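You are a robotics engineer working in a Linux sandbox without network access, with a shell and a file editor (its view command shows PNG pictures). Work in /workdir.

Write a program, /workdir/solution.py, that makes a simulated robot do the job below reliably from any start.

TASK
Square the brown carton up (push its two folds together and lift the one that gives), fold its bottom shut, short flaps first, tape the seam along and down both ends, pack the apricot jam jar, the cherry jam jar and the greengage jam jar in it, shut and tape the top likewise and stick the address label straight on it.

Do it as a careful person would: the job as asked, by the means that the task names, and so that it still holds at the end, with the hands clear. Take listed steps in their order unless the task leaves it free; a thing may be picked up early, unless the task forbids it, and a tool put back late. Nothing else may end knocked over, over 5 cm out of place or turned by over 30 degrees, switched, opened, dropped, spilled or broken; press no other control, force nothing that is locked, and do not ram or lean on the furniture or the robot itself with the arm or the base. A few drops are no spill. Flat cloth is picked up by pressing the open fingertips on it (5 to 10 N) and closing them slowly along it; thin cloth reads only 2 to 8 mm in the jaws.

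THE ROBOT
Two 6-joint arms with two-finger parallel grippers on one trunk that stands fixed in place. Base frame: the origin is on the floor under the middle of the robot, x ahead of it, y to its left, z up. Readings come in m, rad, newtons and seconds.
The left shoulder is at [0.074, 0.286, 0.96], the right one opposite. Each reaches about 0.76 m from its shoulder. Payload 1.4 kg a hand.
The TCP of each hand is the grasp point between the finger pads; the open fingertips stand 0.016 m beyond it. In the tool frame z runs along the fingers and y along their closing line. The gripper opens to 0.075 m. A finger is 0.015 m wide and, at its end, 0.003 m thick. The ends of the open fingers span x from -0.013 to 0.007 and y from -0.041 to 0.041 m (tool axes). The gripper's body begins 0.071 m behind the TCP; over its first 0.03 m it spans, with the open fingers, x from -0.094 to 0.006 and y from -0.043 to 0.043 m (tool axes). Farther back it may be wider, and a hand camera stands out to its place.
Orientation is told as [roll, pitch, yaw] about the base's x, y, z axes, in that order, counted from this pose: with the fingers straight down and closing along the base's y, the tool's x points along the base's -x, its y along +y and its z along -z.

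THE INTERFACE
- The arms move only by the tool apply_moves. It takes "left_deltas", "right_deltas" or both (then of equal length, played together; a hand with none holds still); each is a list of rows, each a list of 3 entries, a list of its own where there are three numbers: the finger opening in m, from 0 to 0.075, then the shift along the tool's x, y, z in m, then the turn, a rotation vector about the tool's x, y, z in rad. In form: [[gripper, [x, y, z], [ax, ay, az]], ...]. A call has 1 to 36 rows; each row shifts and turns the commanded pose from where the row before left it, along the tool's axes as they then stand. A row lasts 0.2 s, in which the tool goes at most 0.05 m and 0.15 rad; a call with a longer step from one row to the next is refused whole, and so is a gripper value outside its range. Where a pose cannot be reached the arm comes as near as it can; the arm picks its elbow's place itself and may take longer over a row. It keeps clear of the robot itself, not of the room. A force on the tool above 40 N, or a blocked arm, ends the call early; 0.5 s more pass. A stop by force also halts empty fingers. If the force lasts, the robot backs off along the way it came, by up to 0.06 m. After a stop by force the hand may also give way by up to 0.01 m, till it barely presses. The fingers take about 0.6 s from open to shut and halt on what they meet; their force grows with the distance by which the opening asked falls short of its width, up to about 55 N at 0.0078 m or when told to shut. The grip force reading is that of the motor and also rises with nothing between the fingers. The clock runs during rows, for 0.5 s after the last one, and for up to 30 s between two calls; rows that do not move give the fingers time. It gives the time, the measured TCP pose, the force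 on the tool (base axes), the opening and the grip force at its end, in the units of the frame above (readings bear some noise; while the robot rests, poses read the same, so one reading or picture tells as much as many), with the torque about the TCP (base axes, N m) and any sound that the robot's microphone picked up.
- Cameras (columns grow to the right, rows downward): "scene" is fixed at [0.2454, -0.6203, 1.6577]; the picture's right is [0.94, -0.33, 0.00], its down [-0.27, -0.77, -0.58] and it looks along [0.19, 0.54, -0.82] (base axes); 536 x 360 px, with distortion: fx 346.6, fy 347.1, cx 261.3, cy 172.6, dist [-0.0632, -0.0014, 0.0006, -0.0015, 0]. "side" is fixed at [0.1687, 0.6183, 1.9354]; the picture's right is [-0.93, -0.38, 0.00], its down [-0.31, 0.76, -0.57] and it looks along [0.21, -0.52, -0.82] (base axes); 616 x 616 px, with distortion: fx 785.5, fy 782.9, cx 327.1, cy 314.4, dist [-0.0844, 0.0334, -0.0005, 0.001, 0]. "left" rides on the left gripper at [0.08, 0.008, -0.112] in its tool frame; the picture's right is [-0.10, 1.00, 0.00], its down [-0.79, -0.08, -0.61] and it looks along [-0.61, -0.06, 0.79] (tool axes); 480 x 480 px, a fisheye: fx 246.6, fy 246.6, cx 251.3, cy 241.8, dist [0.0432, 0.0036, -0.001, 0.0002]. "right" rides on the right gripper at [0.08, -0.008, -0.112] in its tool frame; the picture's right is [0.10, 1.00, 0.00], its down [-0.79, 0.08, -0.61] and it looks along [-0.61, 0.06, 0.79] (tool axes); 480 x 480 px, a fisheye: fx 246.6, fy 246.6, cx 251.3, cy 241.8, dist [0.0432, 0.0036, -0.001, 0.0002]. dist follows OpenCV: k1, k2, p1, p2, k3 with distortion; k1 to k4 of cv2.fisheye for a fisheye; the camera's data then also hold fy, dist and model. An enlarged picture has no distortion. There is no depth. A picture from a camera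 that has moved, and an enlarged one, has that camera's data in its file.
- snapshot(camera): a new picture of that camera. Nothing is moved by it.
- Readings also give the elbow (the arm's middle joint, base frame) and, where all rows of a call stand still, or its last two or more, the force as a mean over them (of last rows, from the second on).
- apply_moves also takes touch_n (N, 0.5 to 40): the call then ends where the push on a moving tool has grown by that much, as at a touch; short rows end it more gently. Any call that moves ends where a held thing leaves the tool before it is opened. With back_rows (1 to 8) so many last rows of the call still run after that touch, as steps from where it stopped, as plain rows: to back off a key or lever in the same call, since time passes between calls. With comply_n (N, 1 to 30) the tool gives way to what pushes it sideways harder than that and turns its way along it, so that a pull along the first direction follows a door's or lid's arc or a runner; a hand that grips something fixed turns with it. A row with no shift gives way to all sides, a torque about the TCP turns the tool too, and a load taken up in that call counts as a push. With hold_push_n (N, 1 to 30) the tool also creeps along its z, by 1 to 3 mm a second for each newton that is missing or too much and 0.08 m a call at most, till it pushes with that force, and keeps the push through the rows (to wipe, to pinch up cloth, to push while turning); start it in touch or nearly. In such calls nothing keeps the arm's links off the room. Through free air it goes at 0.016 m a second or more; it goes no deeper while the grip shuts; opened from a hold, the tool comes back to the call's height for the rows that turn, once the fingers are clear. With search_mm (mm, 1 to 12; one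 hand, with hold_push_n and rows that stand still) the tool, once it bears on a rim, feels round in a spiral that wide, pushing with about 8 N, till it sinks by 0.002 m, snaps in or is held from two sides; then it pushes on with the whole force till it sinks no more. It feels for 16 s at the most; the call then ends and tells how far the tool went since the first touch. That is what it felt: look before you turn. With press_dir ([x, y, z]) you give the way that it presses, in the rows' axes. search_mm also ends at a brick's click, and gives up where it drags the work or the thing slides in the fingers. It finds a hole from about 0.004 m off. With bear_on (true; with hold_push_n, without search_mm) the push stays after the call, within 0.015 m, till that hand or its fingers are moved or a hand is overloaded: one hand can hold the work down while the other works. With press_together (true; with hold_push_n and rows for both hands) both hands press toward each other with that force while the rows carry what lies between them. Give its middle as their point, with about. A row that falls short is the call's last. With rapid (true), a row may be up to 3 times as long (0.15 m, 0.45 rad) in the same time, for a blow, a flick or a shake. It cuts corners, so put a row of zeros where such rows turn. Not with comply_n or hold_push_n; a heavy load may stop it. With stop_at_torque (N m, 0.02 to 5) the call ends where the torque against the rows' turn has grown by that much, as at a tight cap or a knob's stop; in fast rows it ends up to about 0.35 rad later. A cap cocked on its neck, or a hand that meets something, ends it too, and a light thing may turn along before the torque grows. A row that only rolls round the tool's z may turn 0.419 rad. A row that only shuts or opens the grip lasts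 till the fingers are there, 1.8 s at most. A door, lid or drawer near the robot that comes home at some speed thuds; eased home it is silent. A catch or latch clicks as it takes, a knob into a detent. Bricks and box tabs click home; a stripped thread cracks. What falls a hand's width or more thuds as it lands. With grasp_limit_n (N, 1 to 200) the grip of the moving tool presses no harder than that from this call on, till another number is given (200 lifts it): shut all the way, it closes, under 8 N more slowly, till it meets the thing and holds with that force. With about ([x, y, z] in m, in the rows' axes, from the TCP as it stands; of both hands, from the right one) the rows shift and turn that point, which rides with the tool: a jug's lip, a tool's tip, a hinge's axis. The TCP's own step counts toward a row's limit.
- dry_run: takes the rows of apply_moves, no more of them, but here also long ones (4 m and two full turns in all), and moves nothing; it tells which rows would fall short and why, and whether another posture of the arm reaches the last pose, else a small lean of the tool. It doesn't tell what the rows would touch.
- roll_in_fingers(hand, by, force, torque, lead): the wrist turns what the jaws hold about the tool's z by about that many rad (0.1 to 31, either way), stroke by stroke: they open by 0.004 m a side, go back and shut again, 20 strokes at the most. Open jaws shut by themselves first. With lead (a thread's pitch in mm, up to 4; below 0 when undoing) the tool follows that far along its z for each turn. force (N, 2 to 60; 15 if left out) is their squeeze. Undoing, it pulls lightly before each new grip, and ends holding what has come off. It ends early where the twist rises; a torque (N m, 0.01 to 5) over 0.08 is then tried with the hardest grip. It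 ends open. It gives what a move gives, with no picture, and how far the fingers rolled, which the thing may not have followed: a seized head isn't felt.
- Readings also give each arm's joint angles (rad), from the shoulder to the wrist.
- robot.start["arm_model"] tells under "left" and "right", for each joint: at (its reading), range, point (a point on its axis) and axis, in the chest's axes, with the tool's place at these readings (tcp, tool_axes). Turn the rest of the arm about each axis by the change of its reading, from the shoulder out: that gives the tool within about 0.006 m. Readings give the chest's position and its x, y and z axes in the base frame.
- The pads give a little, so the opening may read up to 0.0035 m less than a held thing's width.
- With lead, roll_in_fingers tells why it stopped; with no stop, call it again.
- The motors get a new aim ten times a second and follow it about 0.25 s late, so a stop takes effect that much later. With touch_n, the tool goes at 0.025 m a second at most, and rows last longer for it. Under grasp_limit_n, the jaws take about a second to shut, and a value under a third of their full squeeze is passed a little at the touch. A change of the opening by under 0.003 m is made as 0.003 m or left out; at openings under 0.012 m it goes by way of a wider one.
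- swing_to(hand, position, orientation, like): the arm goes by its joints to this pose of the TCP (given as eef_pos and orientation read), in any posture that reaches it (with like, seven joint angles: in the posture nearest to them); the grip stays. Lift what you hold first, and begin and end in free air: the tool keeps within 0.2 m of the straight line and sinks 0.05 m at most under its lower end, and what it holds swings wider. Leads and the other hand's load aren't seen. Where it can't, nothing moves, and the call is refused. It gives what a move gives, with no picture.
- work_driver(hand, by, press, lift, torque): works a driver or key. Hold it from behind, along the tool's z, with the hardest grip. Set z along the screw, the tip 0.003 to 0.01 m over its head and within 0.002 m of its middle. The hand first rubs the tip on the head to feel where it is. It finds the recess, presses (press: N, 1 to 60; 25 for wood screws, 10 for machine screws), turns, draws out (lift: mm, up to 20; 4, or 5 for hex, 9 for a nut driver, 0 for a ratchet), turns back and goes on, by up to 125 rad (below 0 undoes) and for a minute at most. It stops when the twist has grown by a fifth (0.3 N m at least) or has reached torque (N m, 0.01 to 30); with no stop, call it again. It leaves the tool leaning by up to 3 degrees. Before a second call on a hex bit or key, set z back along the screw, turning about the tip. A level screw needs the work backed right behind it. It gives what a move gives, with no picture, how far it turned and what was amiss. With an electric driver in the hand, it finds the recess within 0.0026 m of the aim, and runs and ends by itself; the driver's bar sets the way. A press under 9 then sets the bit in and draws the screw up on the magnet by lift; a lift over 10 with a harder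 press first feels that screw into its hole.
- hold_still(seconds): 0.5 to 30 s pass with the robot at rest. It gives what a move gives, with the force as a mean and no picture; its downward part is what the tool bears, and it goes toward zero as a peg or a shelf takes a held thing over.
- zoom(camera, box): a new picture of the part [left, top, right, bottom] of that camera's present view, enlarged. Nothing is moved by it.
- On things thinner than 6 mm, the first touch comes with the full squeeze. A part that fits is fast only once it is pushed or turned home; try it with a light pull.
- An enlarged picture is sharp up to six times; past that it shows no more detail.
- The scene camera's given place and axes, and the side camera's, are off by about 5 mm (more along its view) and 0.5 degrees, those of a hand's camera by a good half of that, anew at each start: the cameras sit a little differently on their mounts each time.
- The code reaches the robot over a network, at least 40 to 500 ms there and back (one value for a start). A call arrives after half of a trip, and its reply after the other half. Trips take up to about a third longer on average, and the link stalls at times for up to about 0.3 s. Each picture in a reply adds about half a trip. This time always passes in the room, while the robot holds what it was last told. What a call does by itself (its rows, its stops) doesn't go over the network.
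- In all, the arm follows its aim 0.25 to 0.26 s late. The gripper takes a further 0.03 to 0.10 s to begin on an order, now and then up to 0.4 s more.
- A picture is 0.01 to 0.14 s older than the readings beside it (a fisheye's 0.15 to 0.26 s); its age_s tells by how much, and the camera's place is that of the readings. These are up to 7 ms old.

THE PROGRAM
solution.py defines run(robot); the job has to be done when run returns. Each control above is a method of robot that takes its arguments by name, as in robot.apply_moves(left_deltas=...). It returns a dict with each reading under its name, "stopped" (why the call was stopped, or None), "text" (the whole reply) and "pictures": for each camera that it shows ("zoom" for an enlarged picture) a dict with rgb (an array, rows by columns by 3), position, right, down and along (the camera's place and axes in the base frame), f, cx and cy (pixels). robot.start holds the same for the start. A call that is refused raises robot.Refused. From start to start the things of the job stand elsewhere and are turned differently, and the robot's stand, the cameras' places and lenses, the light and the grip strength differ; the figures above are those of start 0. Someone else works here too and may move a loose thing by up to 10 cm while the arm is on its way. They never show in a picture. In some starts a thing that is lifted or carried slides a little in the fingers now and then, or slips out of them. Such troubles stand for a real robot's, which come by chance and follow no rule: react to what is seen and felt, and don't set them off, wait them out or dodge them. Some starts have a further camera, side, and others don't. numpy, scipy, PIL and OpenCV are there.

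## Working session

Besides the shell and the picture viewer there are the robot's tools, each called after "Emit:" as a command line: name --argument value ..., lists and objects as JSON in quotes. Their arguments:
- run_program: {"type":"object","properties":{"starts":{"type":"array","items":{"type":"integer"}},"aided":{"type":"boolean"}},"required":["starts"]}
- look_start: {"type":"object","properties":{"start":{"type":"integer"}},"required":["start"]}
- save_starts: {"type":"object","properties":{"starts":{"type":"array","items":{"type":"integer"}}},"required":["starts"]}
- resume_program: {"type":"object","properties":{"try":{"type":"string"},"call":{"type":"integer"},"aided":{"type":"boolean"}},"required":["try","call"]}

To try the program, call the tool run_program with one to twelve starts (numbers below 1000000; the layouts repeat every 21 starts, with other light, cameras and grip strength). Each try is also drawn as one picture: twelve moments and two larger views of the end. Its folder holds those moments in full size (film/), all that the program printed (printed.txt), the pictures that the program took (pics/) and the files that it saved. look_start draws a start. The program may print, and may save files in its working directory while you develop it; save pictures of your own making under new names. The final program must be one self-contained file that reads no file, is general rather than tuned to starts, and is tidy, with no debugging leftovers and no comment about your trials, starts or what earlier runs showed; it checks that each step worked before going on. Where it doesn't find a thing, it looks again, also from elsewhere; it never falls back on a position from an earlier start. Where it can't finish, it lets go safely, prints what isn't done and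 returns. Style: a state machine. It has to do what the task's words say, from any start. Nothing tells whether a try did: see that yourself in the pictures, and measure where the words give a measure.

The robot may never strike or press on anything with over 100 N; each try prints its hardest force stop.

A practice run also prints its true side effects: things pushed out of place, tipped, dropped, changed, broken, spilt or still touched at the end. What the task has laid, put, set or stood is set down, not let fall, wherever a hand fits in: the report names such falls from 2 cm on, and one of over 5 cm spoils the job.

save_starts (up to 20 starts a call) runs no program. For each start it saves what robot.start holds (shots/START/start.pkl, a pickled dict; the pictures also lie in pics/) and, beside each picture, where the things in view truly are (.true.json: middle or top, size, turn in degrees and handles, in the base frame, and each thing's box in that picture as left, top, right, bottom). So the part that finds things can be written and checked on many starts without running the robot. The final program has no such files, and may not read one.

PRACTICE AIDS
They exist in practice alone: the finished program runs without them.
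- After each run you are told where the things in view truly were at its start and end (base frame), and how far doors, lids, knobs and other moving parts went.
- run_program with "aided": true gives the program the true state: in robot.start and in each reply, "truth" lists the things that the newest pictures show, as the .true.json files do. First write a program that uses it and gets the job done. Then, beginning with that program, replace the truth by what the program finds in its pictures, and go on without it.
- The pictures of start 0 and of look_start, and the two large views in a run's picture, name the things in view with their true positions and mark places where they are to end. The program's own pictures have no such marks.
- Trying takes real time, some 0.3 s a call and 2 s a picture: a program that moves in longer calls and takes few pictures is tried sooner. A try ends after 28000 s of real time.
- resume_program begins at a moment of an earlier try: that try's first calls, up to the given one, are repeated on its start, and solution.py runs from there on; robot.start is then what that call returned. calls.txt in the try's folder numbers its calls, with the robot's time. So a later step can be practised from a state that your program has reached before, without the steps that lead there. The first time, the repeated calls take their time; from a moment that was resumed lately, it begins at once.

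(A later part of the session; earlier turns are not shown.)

```bash
cd /workdir/runs; for s in 0 10 16 12; do echo "#### $s"; head -c 4200 093_start$s/log.txt | cut -c1-170; done
```

```text
#### 0
calibration {'left': [-17.0, -2.0, 4.0, -9.0, -19.0, -7.0], 'right': [11.0, 3.0, 4.0, -39.0, 7.0, 11.0]} {'left': 1327, 'right': 1065, 'scene': 164, 'side': 191}
  see [19] flat carton sslrlr 0.025 score 0.19 (0.449 0.022) yaw 0.7 | err -84 53 yaw -4.3 BAD 0.9s
  see [19] flat carton sslrlr 0.14 score 0.37 (0.537 -0.028) yaw 6.3 | err 5 3 yaw 1.3 2.7s
  see [19] tape gun ssrr 0.025 score 0.68 (0.658 -0.283) yaw -89.9 |  1.6s
  see [19] tape gun ssrr 0.12 score 0.70 (0.656 -0.283) yaw -90.0 |  0.2s
  see [19] three jars ssrr 0.025 score 0.00 none |  0.1s
  see [19] three jars ssrr 0.21 score 0.43 (0.417 -0.331) hue 32 (0.441 -0.435) hue 16 (0.509 -0.365) hue 49 |  0.3s
  see [19] label ssll 0.025 score 0.75 (0.413 0.263) yaw -9.0 | err 3 3 yaw 1.0 1.2s
  see [19] label ssll 0.15 score 0.78 (0.414 0.261) yaw -9.0 | err 4 1 yaw 1.0 0.2s
spot [ 0.45 -0.01  0.74]
== pry call 19 t=31.1
  see [22] flat carton rl 0.025 score 0.44 (0.545 -0.023) yaw 5.2 | err 12 8 yaw 0.2 0.1s
  see [27] flat carton rl 0.025 score 0.41 (0.530 -0.026) yaw 3.6 | err -2 5 yaw -1.4 0.1s
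down l p [0.633 0.035 0.753] err [ 2. -0.  5.] deg [-0.4 -0.4  0.2] F [-1.1  1.5  4.8] w 0.0 m 0.55
down r p [ 0.436 -0.119  0.748] err [ 0. -2.  2.] deg [-0.4 -1.  -0.6] F [-0.6 -0.1  4.1] w 0.0597 m 0.64
in r p [ 0.424 -0.112  0.739] err [-1.  1. -1.] deg [ 0.  -0.1 -0.2] F [-0.8 -1.3  1. ] w 0.06 m 0.63
   in flap: s 0.251 depth 0.008 off -0.012
in r p [ 0.425 -0.111  0.739] err [-0.  1. -1.] deg [0.  0.  0.1] F [-2.6 -1.1  0.7] w 0.06 m 0.63
   in flap: s 0.251 depth 0.008 off -0.012
!! [32] stopped in row 4 (left hand): the arm was blocked; the commanded pose is now the measured one []
in r p [ 0.429 -0.113  0.789] err [0. 0. 0.] deg [ 0. -0. -0.] F [-0.8 -1.  -0.8] w 0.06 m 0.59
   in flap: s 0.253 depth 0.010 off 0.029
== pry call 33 t=59.1
  see [36] flat carton rl 0.025 score 0.19 (0.545 -0.034) yaw 7.1 | err -1 -3 yaw 2.1 0.2s
  see [38] flat carton rlss 0.025 score 0.22 (0.551 -0.026) yaw 5.6 | err 5 6 yaw 0.6 0.5s
  see [38] flat carton rlss 0.12 score 0.22 (0.551 -0.025) yaw 5.5 | err 4 6 yaw 0.5 1.1s
  see [43] flat carton rss 0.025 score 0.30 (0.547 -0.024) yaw 6.8 | err 1 7 yaw 1.8 0.4s
  see [43] flat carton rss 0.12 score 0.30 (0.547 -0.024) yaw 6.8 | err 1 7 yaw 1.8 0.6s
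  see [48] flat carton rl 0.025 score 0.43 (0.556 -0.027) yaw 4.7 | err 10 4 yaw -0.3 0.1s
down l p [0.66  0.037 0.754] err [4. 0. 6.] deg [ 0.4 -0.9  0.1] F [-4.7  2.   5. ] w 0.0 m 0.36
down r p [ 0.465 -0.12   0.748] err [ 2. -1.  2.] deg [-0.4 -0.3  0. ] F [-2.8 -0.2  3.7] w 0.0597 m 0.72
!! [53] stopped in row 5 (left hand): the arm was blocked; the commanded pose is now the measured one []
in r p [ 0.456 -0.12   0.783] err [0. 0. 0.] deg [-0.  0. -0.] F [-1.1 -0.2  1.2] w 0.06 m 0.71
   in flap: s 0.259 depth 0.012 off 0.034
== pry call 54 t=87.5
  see [57] flat carton rl 0.025 score 0.27 (0.563 -0.033) yaw 4.4 | err 1 -1 yaw -0.6 0.1s
  see [59] flat carton rlss 0.025 score 0.25 (0.570 -0.027) yaw 4.9 | err 9 5 yaw -0.1 0.3s
  see [59] flat carton rlss 0.12 score 0.25 (0.570 -0.027) yaw 4.9 | err 9 5 yaw -0.1 0.8s
  see [64] flat carton rss 0.025 score 0.26 (0.566 -0.027) yaw 5.8 | err 5 5 yaw 0.8 0.3s
  see [64] flat carton rss 0.12 score 0.26 (0.566 -0.027) yaw 5.8 | err 5 5 yaw 0.8 0.7s
  see [69] flat carton rl 0.025 score 0.40 (0.559 -0.027) yaw 3.5 | err -3 5 yaw -1.5 0.1s
down l p [0.662 0.035 0.754] err [2. 1. 6.] deg [-0.1 -0.6  0.2] F [-1.4  0.4  3.8] w 0.0 m 0.33
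down r p [ 0.465 -0.118  0.747] err [ 1. -0.  1.] deg [-0.5 -0.6  0. ] F [-2.2 -0.8  5.3] w 0.0597 m 0.74
in r p [ 0.453 -0.121  0.747] err [-1.  2.  4.] deg [ 0.2 -0.4  0.4] F [-5.6 -0.6  3.9] w 0.06 m 0.69
   in flap: s 0.260 depth 0.006 off -0.003
!! [75] stopped in row 2 (left hand): the arm was blocked; the commanded pose is now the measured one []
in r p [ 0.46  -0.123  0.783] err [0. 0. 0.] deg [ 0.  0. -0.] F [-2.2 -1.2  2.5] w 0.06 m 0.69
   in flap: s 0.262 depth 0.012 off 0.034
== pry call 76 t=116.9
  see [79] flat carton rl 0.025 score 0.24 (0.568 -0.032) yaw 3.9 | err 1 1 yaw -1.1 0.1s
  see [81] flat carton rlss 0.025 score 0.27 (0.573 -0.027) yaw 5.7 | err 5 5 yaw 0.7 0.3s
  see [81] flat car
#### 10
calibration {'left': [-3.0, 2.0, 3.0, -7.0, -37.0, 12.0], 'right': [-7.0, 2.0, 1.0, 45.0, 18.0, 2.0]} {'left': 1275, 'right': 840, 'scene': 14, 'side': 209}
  see [19] flat carton sslrlr 0.025 score 0.07 (0.501 0.053) yaw 4.4 | err -23 -20 yaw 11.4 BAD 0.5s
  see [19] flat carton sslrlr 0.14 score 0.32 (0.520 0.067) yaw -7.2 | err -5 -7 yaw -0.2 2.4s
  see [19] tape gun ssrr 0.025 score 0.69 (0.700 -0.195) yaw -92.0 |  1.7s
  see [19] tape gun ssrr 0.12 score 0.67 (0.699 -0.196) yaw -90.0 |  0.5s
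  see [19] three jars ssrr 0.025 score 0.00 none |  0.1s
  see [19] three jars ssrr 0.21 score 0.47 (0.447 -0.259) hue 29 (0.465 -0.365) hue 13 (0.539 -0.299) hue 45 |  0.4s
  see [19] label ssll 0.025 score 0.77 (0.471 0.362) yaw -32.0 | err 2 -6 yaw -1.0 1.2s
  see [19] label ssll 0.15 score 0.81 (0.471 0.363) yaw -30.0 | err 2 -5 yaw 1.0 0.2s
spot [ 0.4737 -0.01    0.74  ]
== pry call 19 t=32.2
  see [22] flat carton rl 0.025 score 0.40 (0.527 0.070) yaw -8.5 | err 3 -4 yaw -1.5 0.1s
  see [27] flat carton rl 0.025 score 0.37 (0.526 0.066) yaw -9.6 | err 1 -7 yaw -2.6 0.1s
down l p [0.639 0.105 0.752] err [1. 2. 4.] deg [-0.  -0.   0.3] F [-4.   1.2  3.2] w 0.0 m 0.62
down r p [ 0.416 -0.     0.753] err [3. 0. 7.] deg [-0.1 -1.2 -0.6] F [-2.3 -1.4  4.8] w 0.0598 m 0.73
in r p [0.399 0.003 0.751] err [-5. -3.  5.] deg [-2.  -0.1  0.2] F [-6.5 -3.7  5.4] w 0.0601 m 0.66
   in flap: s 0.267 depth -0.008 off 0.001
in r p [0.4   0.003 0.751] err [-5. -3.  5.] deg [-2.1 -0.1  0.2] F [-6.3 -2.9  4.4] w 0.0601 m 0.66
   in flap: s 0.267 depth -0.007 off 0.002
in r p [0.401 0.004 0.756] err [-3. -2. -4.] deg [-1.   0.4  0.1] F [-0.7  1.3 -1.4] w 0.0601 m 0.63
   in flap: s 0.266 depth -0.006 off 0.005
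in r p [0.421 0.013 0.824] err [8. 6. 6.] deg [ 1.6 -1.9 -0.5] F [ 0.3 -1.  -1.7] w 0.0601 m 0.70
   in flap: s 0.255 depth 0.012 off 0.072
in r p [0.448 0.021 0.824] err [11.  8. 16.] deg [ 3.1 -2.5 -0.5] F [-1.4 -2.2  0.8] w 0.0601 m 0.72
   in flap: s 0.244 depth 0.038 off 0.072
   in flap: s 0.245 depth 0.037 off 0.070
    bbf=0 btf=0 bw=178 fbf=0 ftf=-0 lbf=0 ltf=0 lw=2 [0.506, 0.154, 0.819] -96.0 tilt None
shut l p [0.647 0.109 0.75 ] err [8. 5. 2.] deg [ 1.2 -1.5  1.8] F [-1.9  3.5 10.1] w 0.0 m 0.62
shut r p [0.447 0.02  0.821] err [ 7.  6. 11.] deg [ 2.9 -2.1 -0.5] F [-0.2  0.2  2. ] w 0.0 m 0.70
== pry call 37 t=67.6
  see [40] flat carton rl 0.025 score 0.39 (0.530 0.069) yaw -6.0 | err 2 -5 yaw 0.0 0.1s
  see [45] flat carton rl 0.025 score 0.39 (0.527 0.068) yaw -6.6 | err -1 -6 yaw -0.6 0.1s
down l p [0.637 0.114 0.752] err [-1.  3.  4.] deg [0.4 0.1 0.4] F [-1.5  0.4  5.6] w 0.0 m 0.64
down r p [ 0.42  -0.005  0.753] err [ 2. -0.  7.] deg [ 0.  -1.2 -0.3] F [-1.2 -2.3  4.9] w 0.0598 m 0.75
in r p [0.399 0.002 0.744] err [-11.  -9.  -2.] deg [-3.   1.5  0.5] F [-5.4 -3.3  3.2] w 0.0601 m 0.69
   in flap: s 0.264 depth -0.004 off -0.007
!! [51] stopped in row 2 (left hand): the arm was blocked; the commanded pose is now the measured one []
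in r p [0.406 0.001 0.781] err [0. 0. 0.] deg [ 0. -0.  0.] F [-2.2  0.8  2.4] w 0.0601 m 0.62
   in flap: s 0.263 depth 0.002 off 0.030
== pry call 52 t=88.4
  see [55] flat carton rl 0.025 score 0.31 (0.555 0.067) yaw -2.6 | err 3 -5 yaw -0.6 0.1s
  see [58] flat carton rl 0.025 score 0.36 (0.556 0.071) yaw -2.5 | err 3 -0 yaw -0.5 0.1s
  see [63] flat carton rl 0.025 score 0.43 (0.554 0.069) yaw -2.7 | err 2 -2 yaw -0.7 0.1s
down l p [0.664 0.118 0.753] err [ 2. -1.  5.] deg [ 0.  -1.  -0.3] F [0.4 0.8 3.7] w 0.0 m 0.46
down r p [ 0.453 -0.012  0.752] err [ 2. -1.  6.] deg [-0.1 -2.2 -1.1] F [-2.1 -0.4  5.7] w 0.0598 m 0.90
!! [68] stopped in row 5 (left hand): the arm was blocked; the commanded pose is now the measured one []
in r p [ 0.44  -0.023  0.789] err [0. 0. 0.] deg [-0.  0.  0.] F [-0.9  0.2  1.4] w 0.0601 m 0.86
   in flap: s 0.273 depth -0.002 off 0.038
== pry call 69 t=110.7
  see [72] flat carton rl 0.025 score 0.40 (0.568 0.066) yaw -0.5 | err 2 -5 yaw -0.5 0.1s
  see [77] flat carton rl 0.025 score 0.59 (0.570 0.066) yaw -1.0 | err 4 -5 yaw -1.0 0.1s
down l p [0.681 0.123 0.753] err [5. 3. 5.] deg [ 0.4 -1.   0.4] F [-3.9  0.8  5.1] w 0.0 m 0.34
down r p [ 0.472 -0.02   0.
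#### 16
calibration {'left': [5.0, 3.0, -1.0, 38.0, 16.0, -9.0], 'right': [-5.0, 5.0, 5.0, 52.0, -4.0, -36.0]} {'left': 1153, 'right': 841, 'scene': 80, 'side': 142}
  see [19] flat carton sslrlr 0.025 score 0.08 (0.445 -0.000) yaw 5.2 | err -6 18 yaw 12.2 BAD 0.5s
  see [19] flat carton sslrlr 0.14 score 0.33 (0.441 -0.021) yaw -7.5 | err -10 -2 yaw -0.5 1.7s
  see [19] tape gun ssrr 0.025 score 0.60 (0.645 -0.241) yaw -94.1 |  1.3s
  see [19] tape gun ssrr 0.12 score 0.60 (0.644 -0.241) yaw -94.5 |  0.3s
  see [19] three jars ssrr 0.025 score 0.17 (0.399 -0.378) hue 27 (0.456 -0.316) hue 16 (0.397 -0.283) hue 34 |  0.1s
  see [19] three jars ssrr 0.21 score 0.47 (0.475 -0.423) hue 33 (0.457 -0.315) hue 16 (0.381 -0.383) hue 52 |  0.5s
  see [19] label ssll 0.025 score 0.60 (0.413 0.284) yaw 17.0 | err -7 0 yaw 0.0 2.3s
  see [19] label ssll 0.15 score 0.58 (0.414 0.285) yaw 18.0 | err -6 1 yaw 1.0 0.4s
spot [ 0.45 -0.01  0.74]
== pry call 19 t=30.7
  see [22] flat carton rl 0.025 score 0.45 (0.445 -0.021) yaw -9.3 | err -6 -2 yaw -2.3 0.1s
  see [27] flat carton rl 0.025 score 0.39 (0.440 -0.020) yaw -7.4 | err -12 -1 yaw -0.4 0.1s
down l p [0.557 0.021 0.755] err [ 7. -0.  7.] deg [-0.7 -1.1  0.7] F [-0.9 -0.6  4.6] w 0.0 m 0.93
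down r p [ 0.329 -0.091  0.749] err [-1.  0.  3.] deg [-0.6 -0.4  0.3] F [-3.  -0.5  6. ] w 0.0597 m 0.46
in r p [ 0.31  -0.084  0.74 ] err [-10.   1.  -2.] deg [0.1 1.6 0.3] F [-5.7 -2.   4. ] w 0.0601 m 0.39
   in flap: s 0.264 depth -0.011 off -0.011
in r p [ 0.312 -0.084  0.74 ] err [-9.  1. -2.] deg [-0.1  1.6  0.4] F [-7.3 -1.8  4.9] w 0.0601 m 0.39
   in flap: s 0.262 depth -0.009 off -0.011
!! [34] stopped in row 4 (left hand): the arm was blocked; the commanded pose is now the measured one []
in r p [ 0.327 -0.088  0.782] err [0. 0. 0.] deg [-0. -0.  0.] F [-0.6  0.2 -0.7] w 0.0601 m 0.36
   in flap: s 0.262 depth 0.002 off 0.023
== pry call 35 t=61.5
  see [38] flat carton rl 0.025 score 0.36 (0.470 -0.020) yaw -4.2 | err -8 -2 yaw -0.2 0.1s
  see [41] flat carton rl 0.025 score 0.33 (0.478 -0.013) yaw -5.2 | err -1 5 yaw -1.2 0.2s
  see [46] flat carton rl 0.025 score 0.36 (0.467 -0.018) yaw -7.0 | err -12 -0 yaw -3.0 0.1s
down l p [0.582 0.028 0.753] err [5. 4. 5.] deg [-0.4 -0.7  0.7] F [0.1 0.5 3.1] w 0.0 m 0.92
down r p [ 0.359 -0.09   0.75 ] err [2. 1. 4.] deg [-0.6 -0.5  0.4] F [-2.3 -3.   5.7] w 0.0597 m 0.50
in r p [ 0.34  -0.077  0.74 ] err [-9. -3. -3.] deg [-0.4  1.4  0. ] F [-2.5 -0.7  2.2] w 0.0601 m 0.43
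   in flap: s 0.251 depth -0.011 off -0.011
in r p [ 0.341 -0.078  0.74 ] err [-8. -4. -3.] deg [-0.8  1.5  0.1] F [-5.4 -2.   2.7] w 0.0601 m 0.43
   in flap: s 0.251 depth -0.010 off -0.011
!! [53] stopped in row 4 (left hand): the arm was blocked; the commanded pose is now the measured one []
in r p [ 0.353 -0.078  0.784] err [0. 0. 0.] deg [-0.  0. -0.] F [ 0.  -0.6 -1.7] w 0.0601 m 0.38
   in flap: s 0.249 depth -0.001 off 0.028
== pry call 54 t=85.9
  see [57] flat carton rl 0.025 score 0.34 (0.488 -0.030) yaw -0.8 | err -8 -6 yaw 1.2 0.4s
  see [60] flat carton rl 0.025 score 0.24 (0.498 -0.017) yaw -2.9 | err 1 7 yaw -0.9 0.1s
  see [62] flat carton rlss 0.025 score 0.27 (0.490 -0.022) yaw -0.1 | err -6 3 yaw 1.9 0.4s
  see [62] flat carton rlss 0.12 score 0.26 (0.490 -0.021) yaw -0.1 | err -6 3 yaw 1.9 0.9s
  see [67] flat carton rl 0.025 score 0.36 (0.489 -0.025) yaw -2.7 | err -7 -0 yaw -0.7 0.1s
down l p [0.6   0.027 0.753] err [4. 2. 5.] deg [-0.7 -0.5  0.4] F [-2.5  1.   4.1] w 0.0 m 0.79
down r p [ 0.388 -0.105  0.75 ] err [3. 0. 4.] deg [ 0.4 -1.1 -0.2] F [-3.6  0.   4.9] w 0.0597 m 0.48
in r p [ 0.37  -0.117  0.742] err [-5. -7. -3.] deg [-0.6  0.7 -0.5] F [-4.  -1.8  1.9] w 0.0601 m 0.40
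   in flap: s 0.275 depth -0.010 off -0.009
in r p [ 0.371 -0.117  0.743] err [-4. -8. -3.] deg [-1.3  1.  -0.4] F [-5.9 -2.4  2.6] w 0.0601 m 0.40
   in flap: s 0.275 depth -0.010 off -0.008
in r p [ 0.372 -0.115  0.755] err [-3. -6. -4.] deg [-0.6  1.2 -0.2] F [-0.5  0.2 -3. ] w 0.0601 m 0.37
   in flap: s 0.272 depth -0.009 off -0.007
in r p [ 0.388 -0.107  0.822] err [5. 1. 4.] deg [ 1.2 -1.  -0.9] F [-0.4 -0.1 -2.7] w 0.0601 m 0.55
   in flap: s 0.263 depth -0.008 off -0.0
#### 12
calibration {'left': [2.0, 3.0, -4.0, -21.0, 6.0, 91.0], 'right': [-22.0, -0.0, 3.0, -12.0, -46.0, 17.0]} {'left': 1164, 'right': 1038, 'scene': 17, 'side': 44}
  see [19] flat carton sslrlr 0.025 score 0.31 (0.462 0.017) yaw -1.6 | err 4 -3 yaw 0.4 0.6s
  see [19] flat carton sslrlr 0.14 score 0.31 (0.462 0.016) yaw -1.5 | err 4 -3 yaw 0.5 2.9s
  see [19] tape gun ssrr 0.025 score 0.53 (0.656 -0.242) yaw -89.9 |  2.1s
  see [19] tape gun ssrr 0.12 score 0.53 (0.656 -0.241) yaw -90.0 |  0.4s
  see [19] three jars ssrr 0.025 score 0.00 none |  0.1s
  see [19] three jars ssrr 0.21 score 0.45 (0.463 -0.423) hue 31 (0.533 -0.339) hue 15 (0.433 -0.327) hue 57 |  0.4s
  see [19] label ssll 0.025 score 0.68 (0.392 0.291) yaw -13.0 | err 7 -5 yaw 1.0 1.8s
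  see [19] label ssll 0.15 score 0.66 (0.393 0.291) yaw -12.0 | err 8 -5 yaw 2.0 0.3s
spot [ 0.45 -0.01  0.74]
== pry call 19 t=29.1
  see [22] flat carton rl 0.025 score 0.23 (0.472 0.043) yaw -2.9 | err 13 24 yaw -0.9 BAD 0.1s
  see [24] flat carton rlss 0.025 score 0.19 (0.465 0.013) yaw -0.1 | err 7 -6 yaw 1.9 0.3s
  see [24] flat carton rlss 0.12 score 0.19 (0.465 0.013) yaw -0.1 | err 7 -6 yaw 1.9 0.9s
  see [29] flat carton rss 0.025 score 0.24 (0.453 0.016) yaw -5.3 | err -5 -4 yaw -3.3 0.2s
  see [29] flat carton rss 0.12 score 0.23 (0.456 0.016) yaw -3.6 | err -2 -3 yaw -1.6 0.8s
  see [34] flat carton rss 0.025 score 0.21 (0.446 0.022) yaw -5.7 | err -13 3 yaw -3.7 0.2s
  see [34] flat carton rss 0.12 score 0.22 (0.463 0.020) yaw -2.7 | err 5 0 yaw -0.7 0.6s
TROUBLE pry 34 cannot find the flat carton
END pry t=64.0 retries {} undone 9 ['square the carton up', 'fold the bottom shut']
wall 157 s
```

```bash
cd /workdir/runs; grep -h -c "blocked" 093_start*/log.txt | tr '\n' ' '; echo; grep -h '^!!' 093_start*/log.txt | sed -E 's/\[[0-9]+\]//; s/row [0-9]+/row N/; s/[0-9]+\.[0-9]+/F/g' | cut -c1-200 | sort | uniq -c | sort -rn | head -20; cat ../dev/off.py ../dev/ev.py; sed -n 1,60p ../dev/old/job1_pre.py | grep -n -A32 "def pry" 
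```

```text
10 0 7 0 3 4 4 7 1 1 4 1 
     24 !!  stopped in row N (left hand): the arm was blocked; the commanded pose is now the measured one []
     13 !!  None ['right hand out of reach, approached as far as the arm can: row N (row 1: the arm would meet the other arm; short by F m and F rad)']
     12 !!  stopped in row N (right hand): the arm was blocked; the commanded pose is now the measured one []
      8 !!  None ['hardest press of base, trunk or arm so far: 47 N']
      7 !!  None ["right hand out of reach, approached as far as the arm can: row N (row 1: the arm would meet the robot's body; short by F m and F rad)"]
      6 !!  None ['right hand out of reach, approached as far as the arm can: row N (row 3: the arm would meet the other arm; short by F m and F rad)']
      5 !!  None ["left hand out of reach, approached as far as the arm can: row N (row 1: the arm would meet the robot's body; short by F m and F rad)"]
      4 !!  None ['the left upper arm leant on something, up to 7 N']
      3 !!  stopped in row N (right hand): the force on the tool passed its limit at 40 N (the readings are from after the stop); the commanded pose is now the measured one []
      3 !!  None ['right hand out of reach, approached as far as the arm can: row N (row 2: the arm would meet the other arm; short by F m and F rad)']
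      3 !!  None ["right hand out of reach, approached as far as the arm can: row N (row 2: the arm would meet the robot's body; short by F m and F rad)"]
      3 !!  None ["left hand out of reach, approached as far as the arm can: row N (row 3: the arm would meet the robot's body; short by F m and F rad)"]
      2 !!  stopped in row N (left hand): the force on the tool passed its limit at 62 N (the readings are from after the stop); the commanded pose is now the measured one []
      2 !!  stopped in row N (left hand): the force on the tool passed its limit at 53 N (the readings are from after the stop); the commanded pose is now the measured one []
      2 !!  stopped in row N (left hand): the force on the tool passed its limit at 52 N (the readings are from after the stop); the commanded pose is now the measured one []
      2 !!  stopped in row N (left hand): the force on the tool passed its limit at 47 N (the readings are from after the stop); the commanded pose is now the measured one ['the left wrist leant on something,
      2 !!  None ['the left wrist leant on something, up to 9 N', 'hardest press of base, trunk or arm so far: 47 N']
      2 !!  None ['the left wrist leant on something, up to 8 N', 'hardest press of base, trunk or arm so far: 47 N']
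      2 !!  None ['the left forearm leant on something, up to 6 N']
      2 !!  None ['right hand out of reach, approached as far as the arm can: row N (row 4: the arm would meet the other arm; short by F m and F rad)']
import time,pickle,json,glob,sys
for _f in ['kin.py','motion.py','shapes.py','main.py']+sorted(glob.glob('/workdir/dev/see*.py')): exec(open(_f if _f[0]=='/' else '/workdir/dev/'+_f).read())
np.set_printoptions(precision=3, suppress=True, linewidth=170)
def truth(start):
    T={}
    for f in glob.glob(f'/workdir/shots/{start}/pics/*.true.json'):
        for t in json.load(open(f))['things']: T[t['name'].replace('brown carton ','')]=t
    return T
def shot(i): return pickle.load(open(f'/workdir/shots/{i}/start.pkl','rb'))
def sheet(ims, cols, names=None, out='/tmp/m.png'):
    ims=[np.clip(np.dstack([i]*3) if i.ndim==2 else i,0,255).astype(np.uint8) for i in ims]
    H=max(i.shape[0] for i in ims); W=max(i.shape[1] for i in ims); rows=-(-len(ims)//cols)
    M=np.zeros((rows*(H+2),cols*(W+2),3),np.uint8)
    for k,i in enumerate(ims):
        y,x=k//cols*(H+2),k%cols*(W+2); M[y:y+i.shape[0],x:x+i.shape[1]]=i
        cv2.putText(M,str(names[k] if names else k),(x+2,y+12),0,.4,(0,255,0),1)
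    cv2.imwrite(out,M[...,::-1])
exec(open('/workdir/dev/off.py').read())
def load(f):
    p,tr,h,TT=pickle.load(open(f,'rb')); T={t['name'].replace('brown carton ',''):t for t in tr or []}
    return with_edges(p),T,TT
def true_box(T,TT,seam):
    A={**TT,**T}; i=A['inside']; th=rad(A.get('left wall',A.get('right wall'))['now']); y0=rad(i['yaw'])
    yaw=(y0-WORK_YAW+math.pi/2)%math.pi+WORK_YAW-math.pi/2; top=seam<.15
    c=vec(*i['top'])+rz(y0)@X*.077*math.cos(th)
    names=['right top flap','left top flap','front top flap','back top flap'] if top else ['left bottom flap','right bottom flap','back bottom flap','front bottom flap']
    if abs(yaw-y0)<1 and top: names=[names[1],names[0],names[3],names[2]]
    return Box(c,yaw,seam,math.cos(th),[A[n]['now'] for n in names])
def draw(p,shape,pose,col=(0,255,0)):
    im=p['rgb'].copy(); pieces=sampled(shape[0]); s=visible([p],pieces,shape[1],pose)[0]
    for a,b in project(p,placed(pieces[s],pose[None])[0]): cv2.line(im,tuple(np.int32(a*8)),tuple(np.int32(b*8)),col,1,cv2.LINE_AA,3)
    return im
def pose_of(b): return b.pose
```

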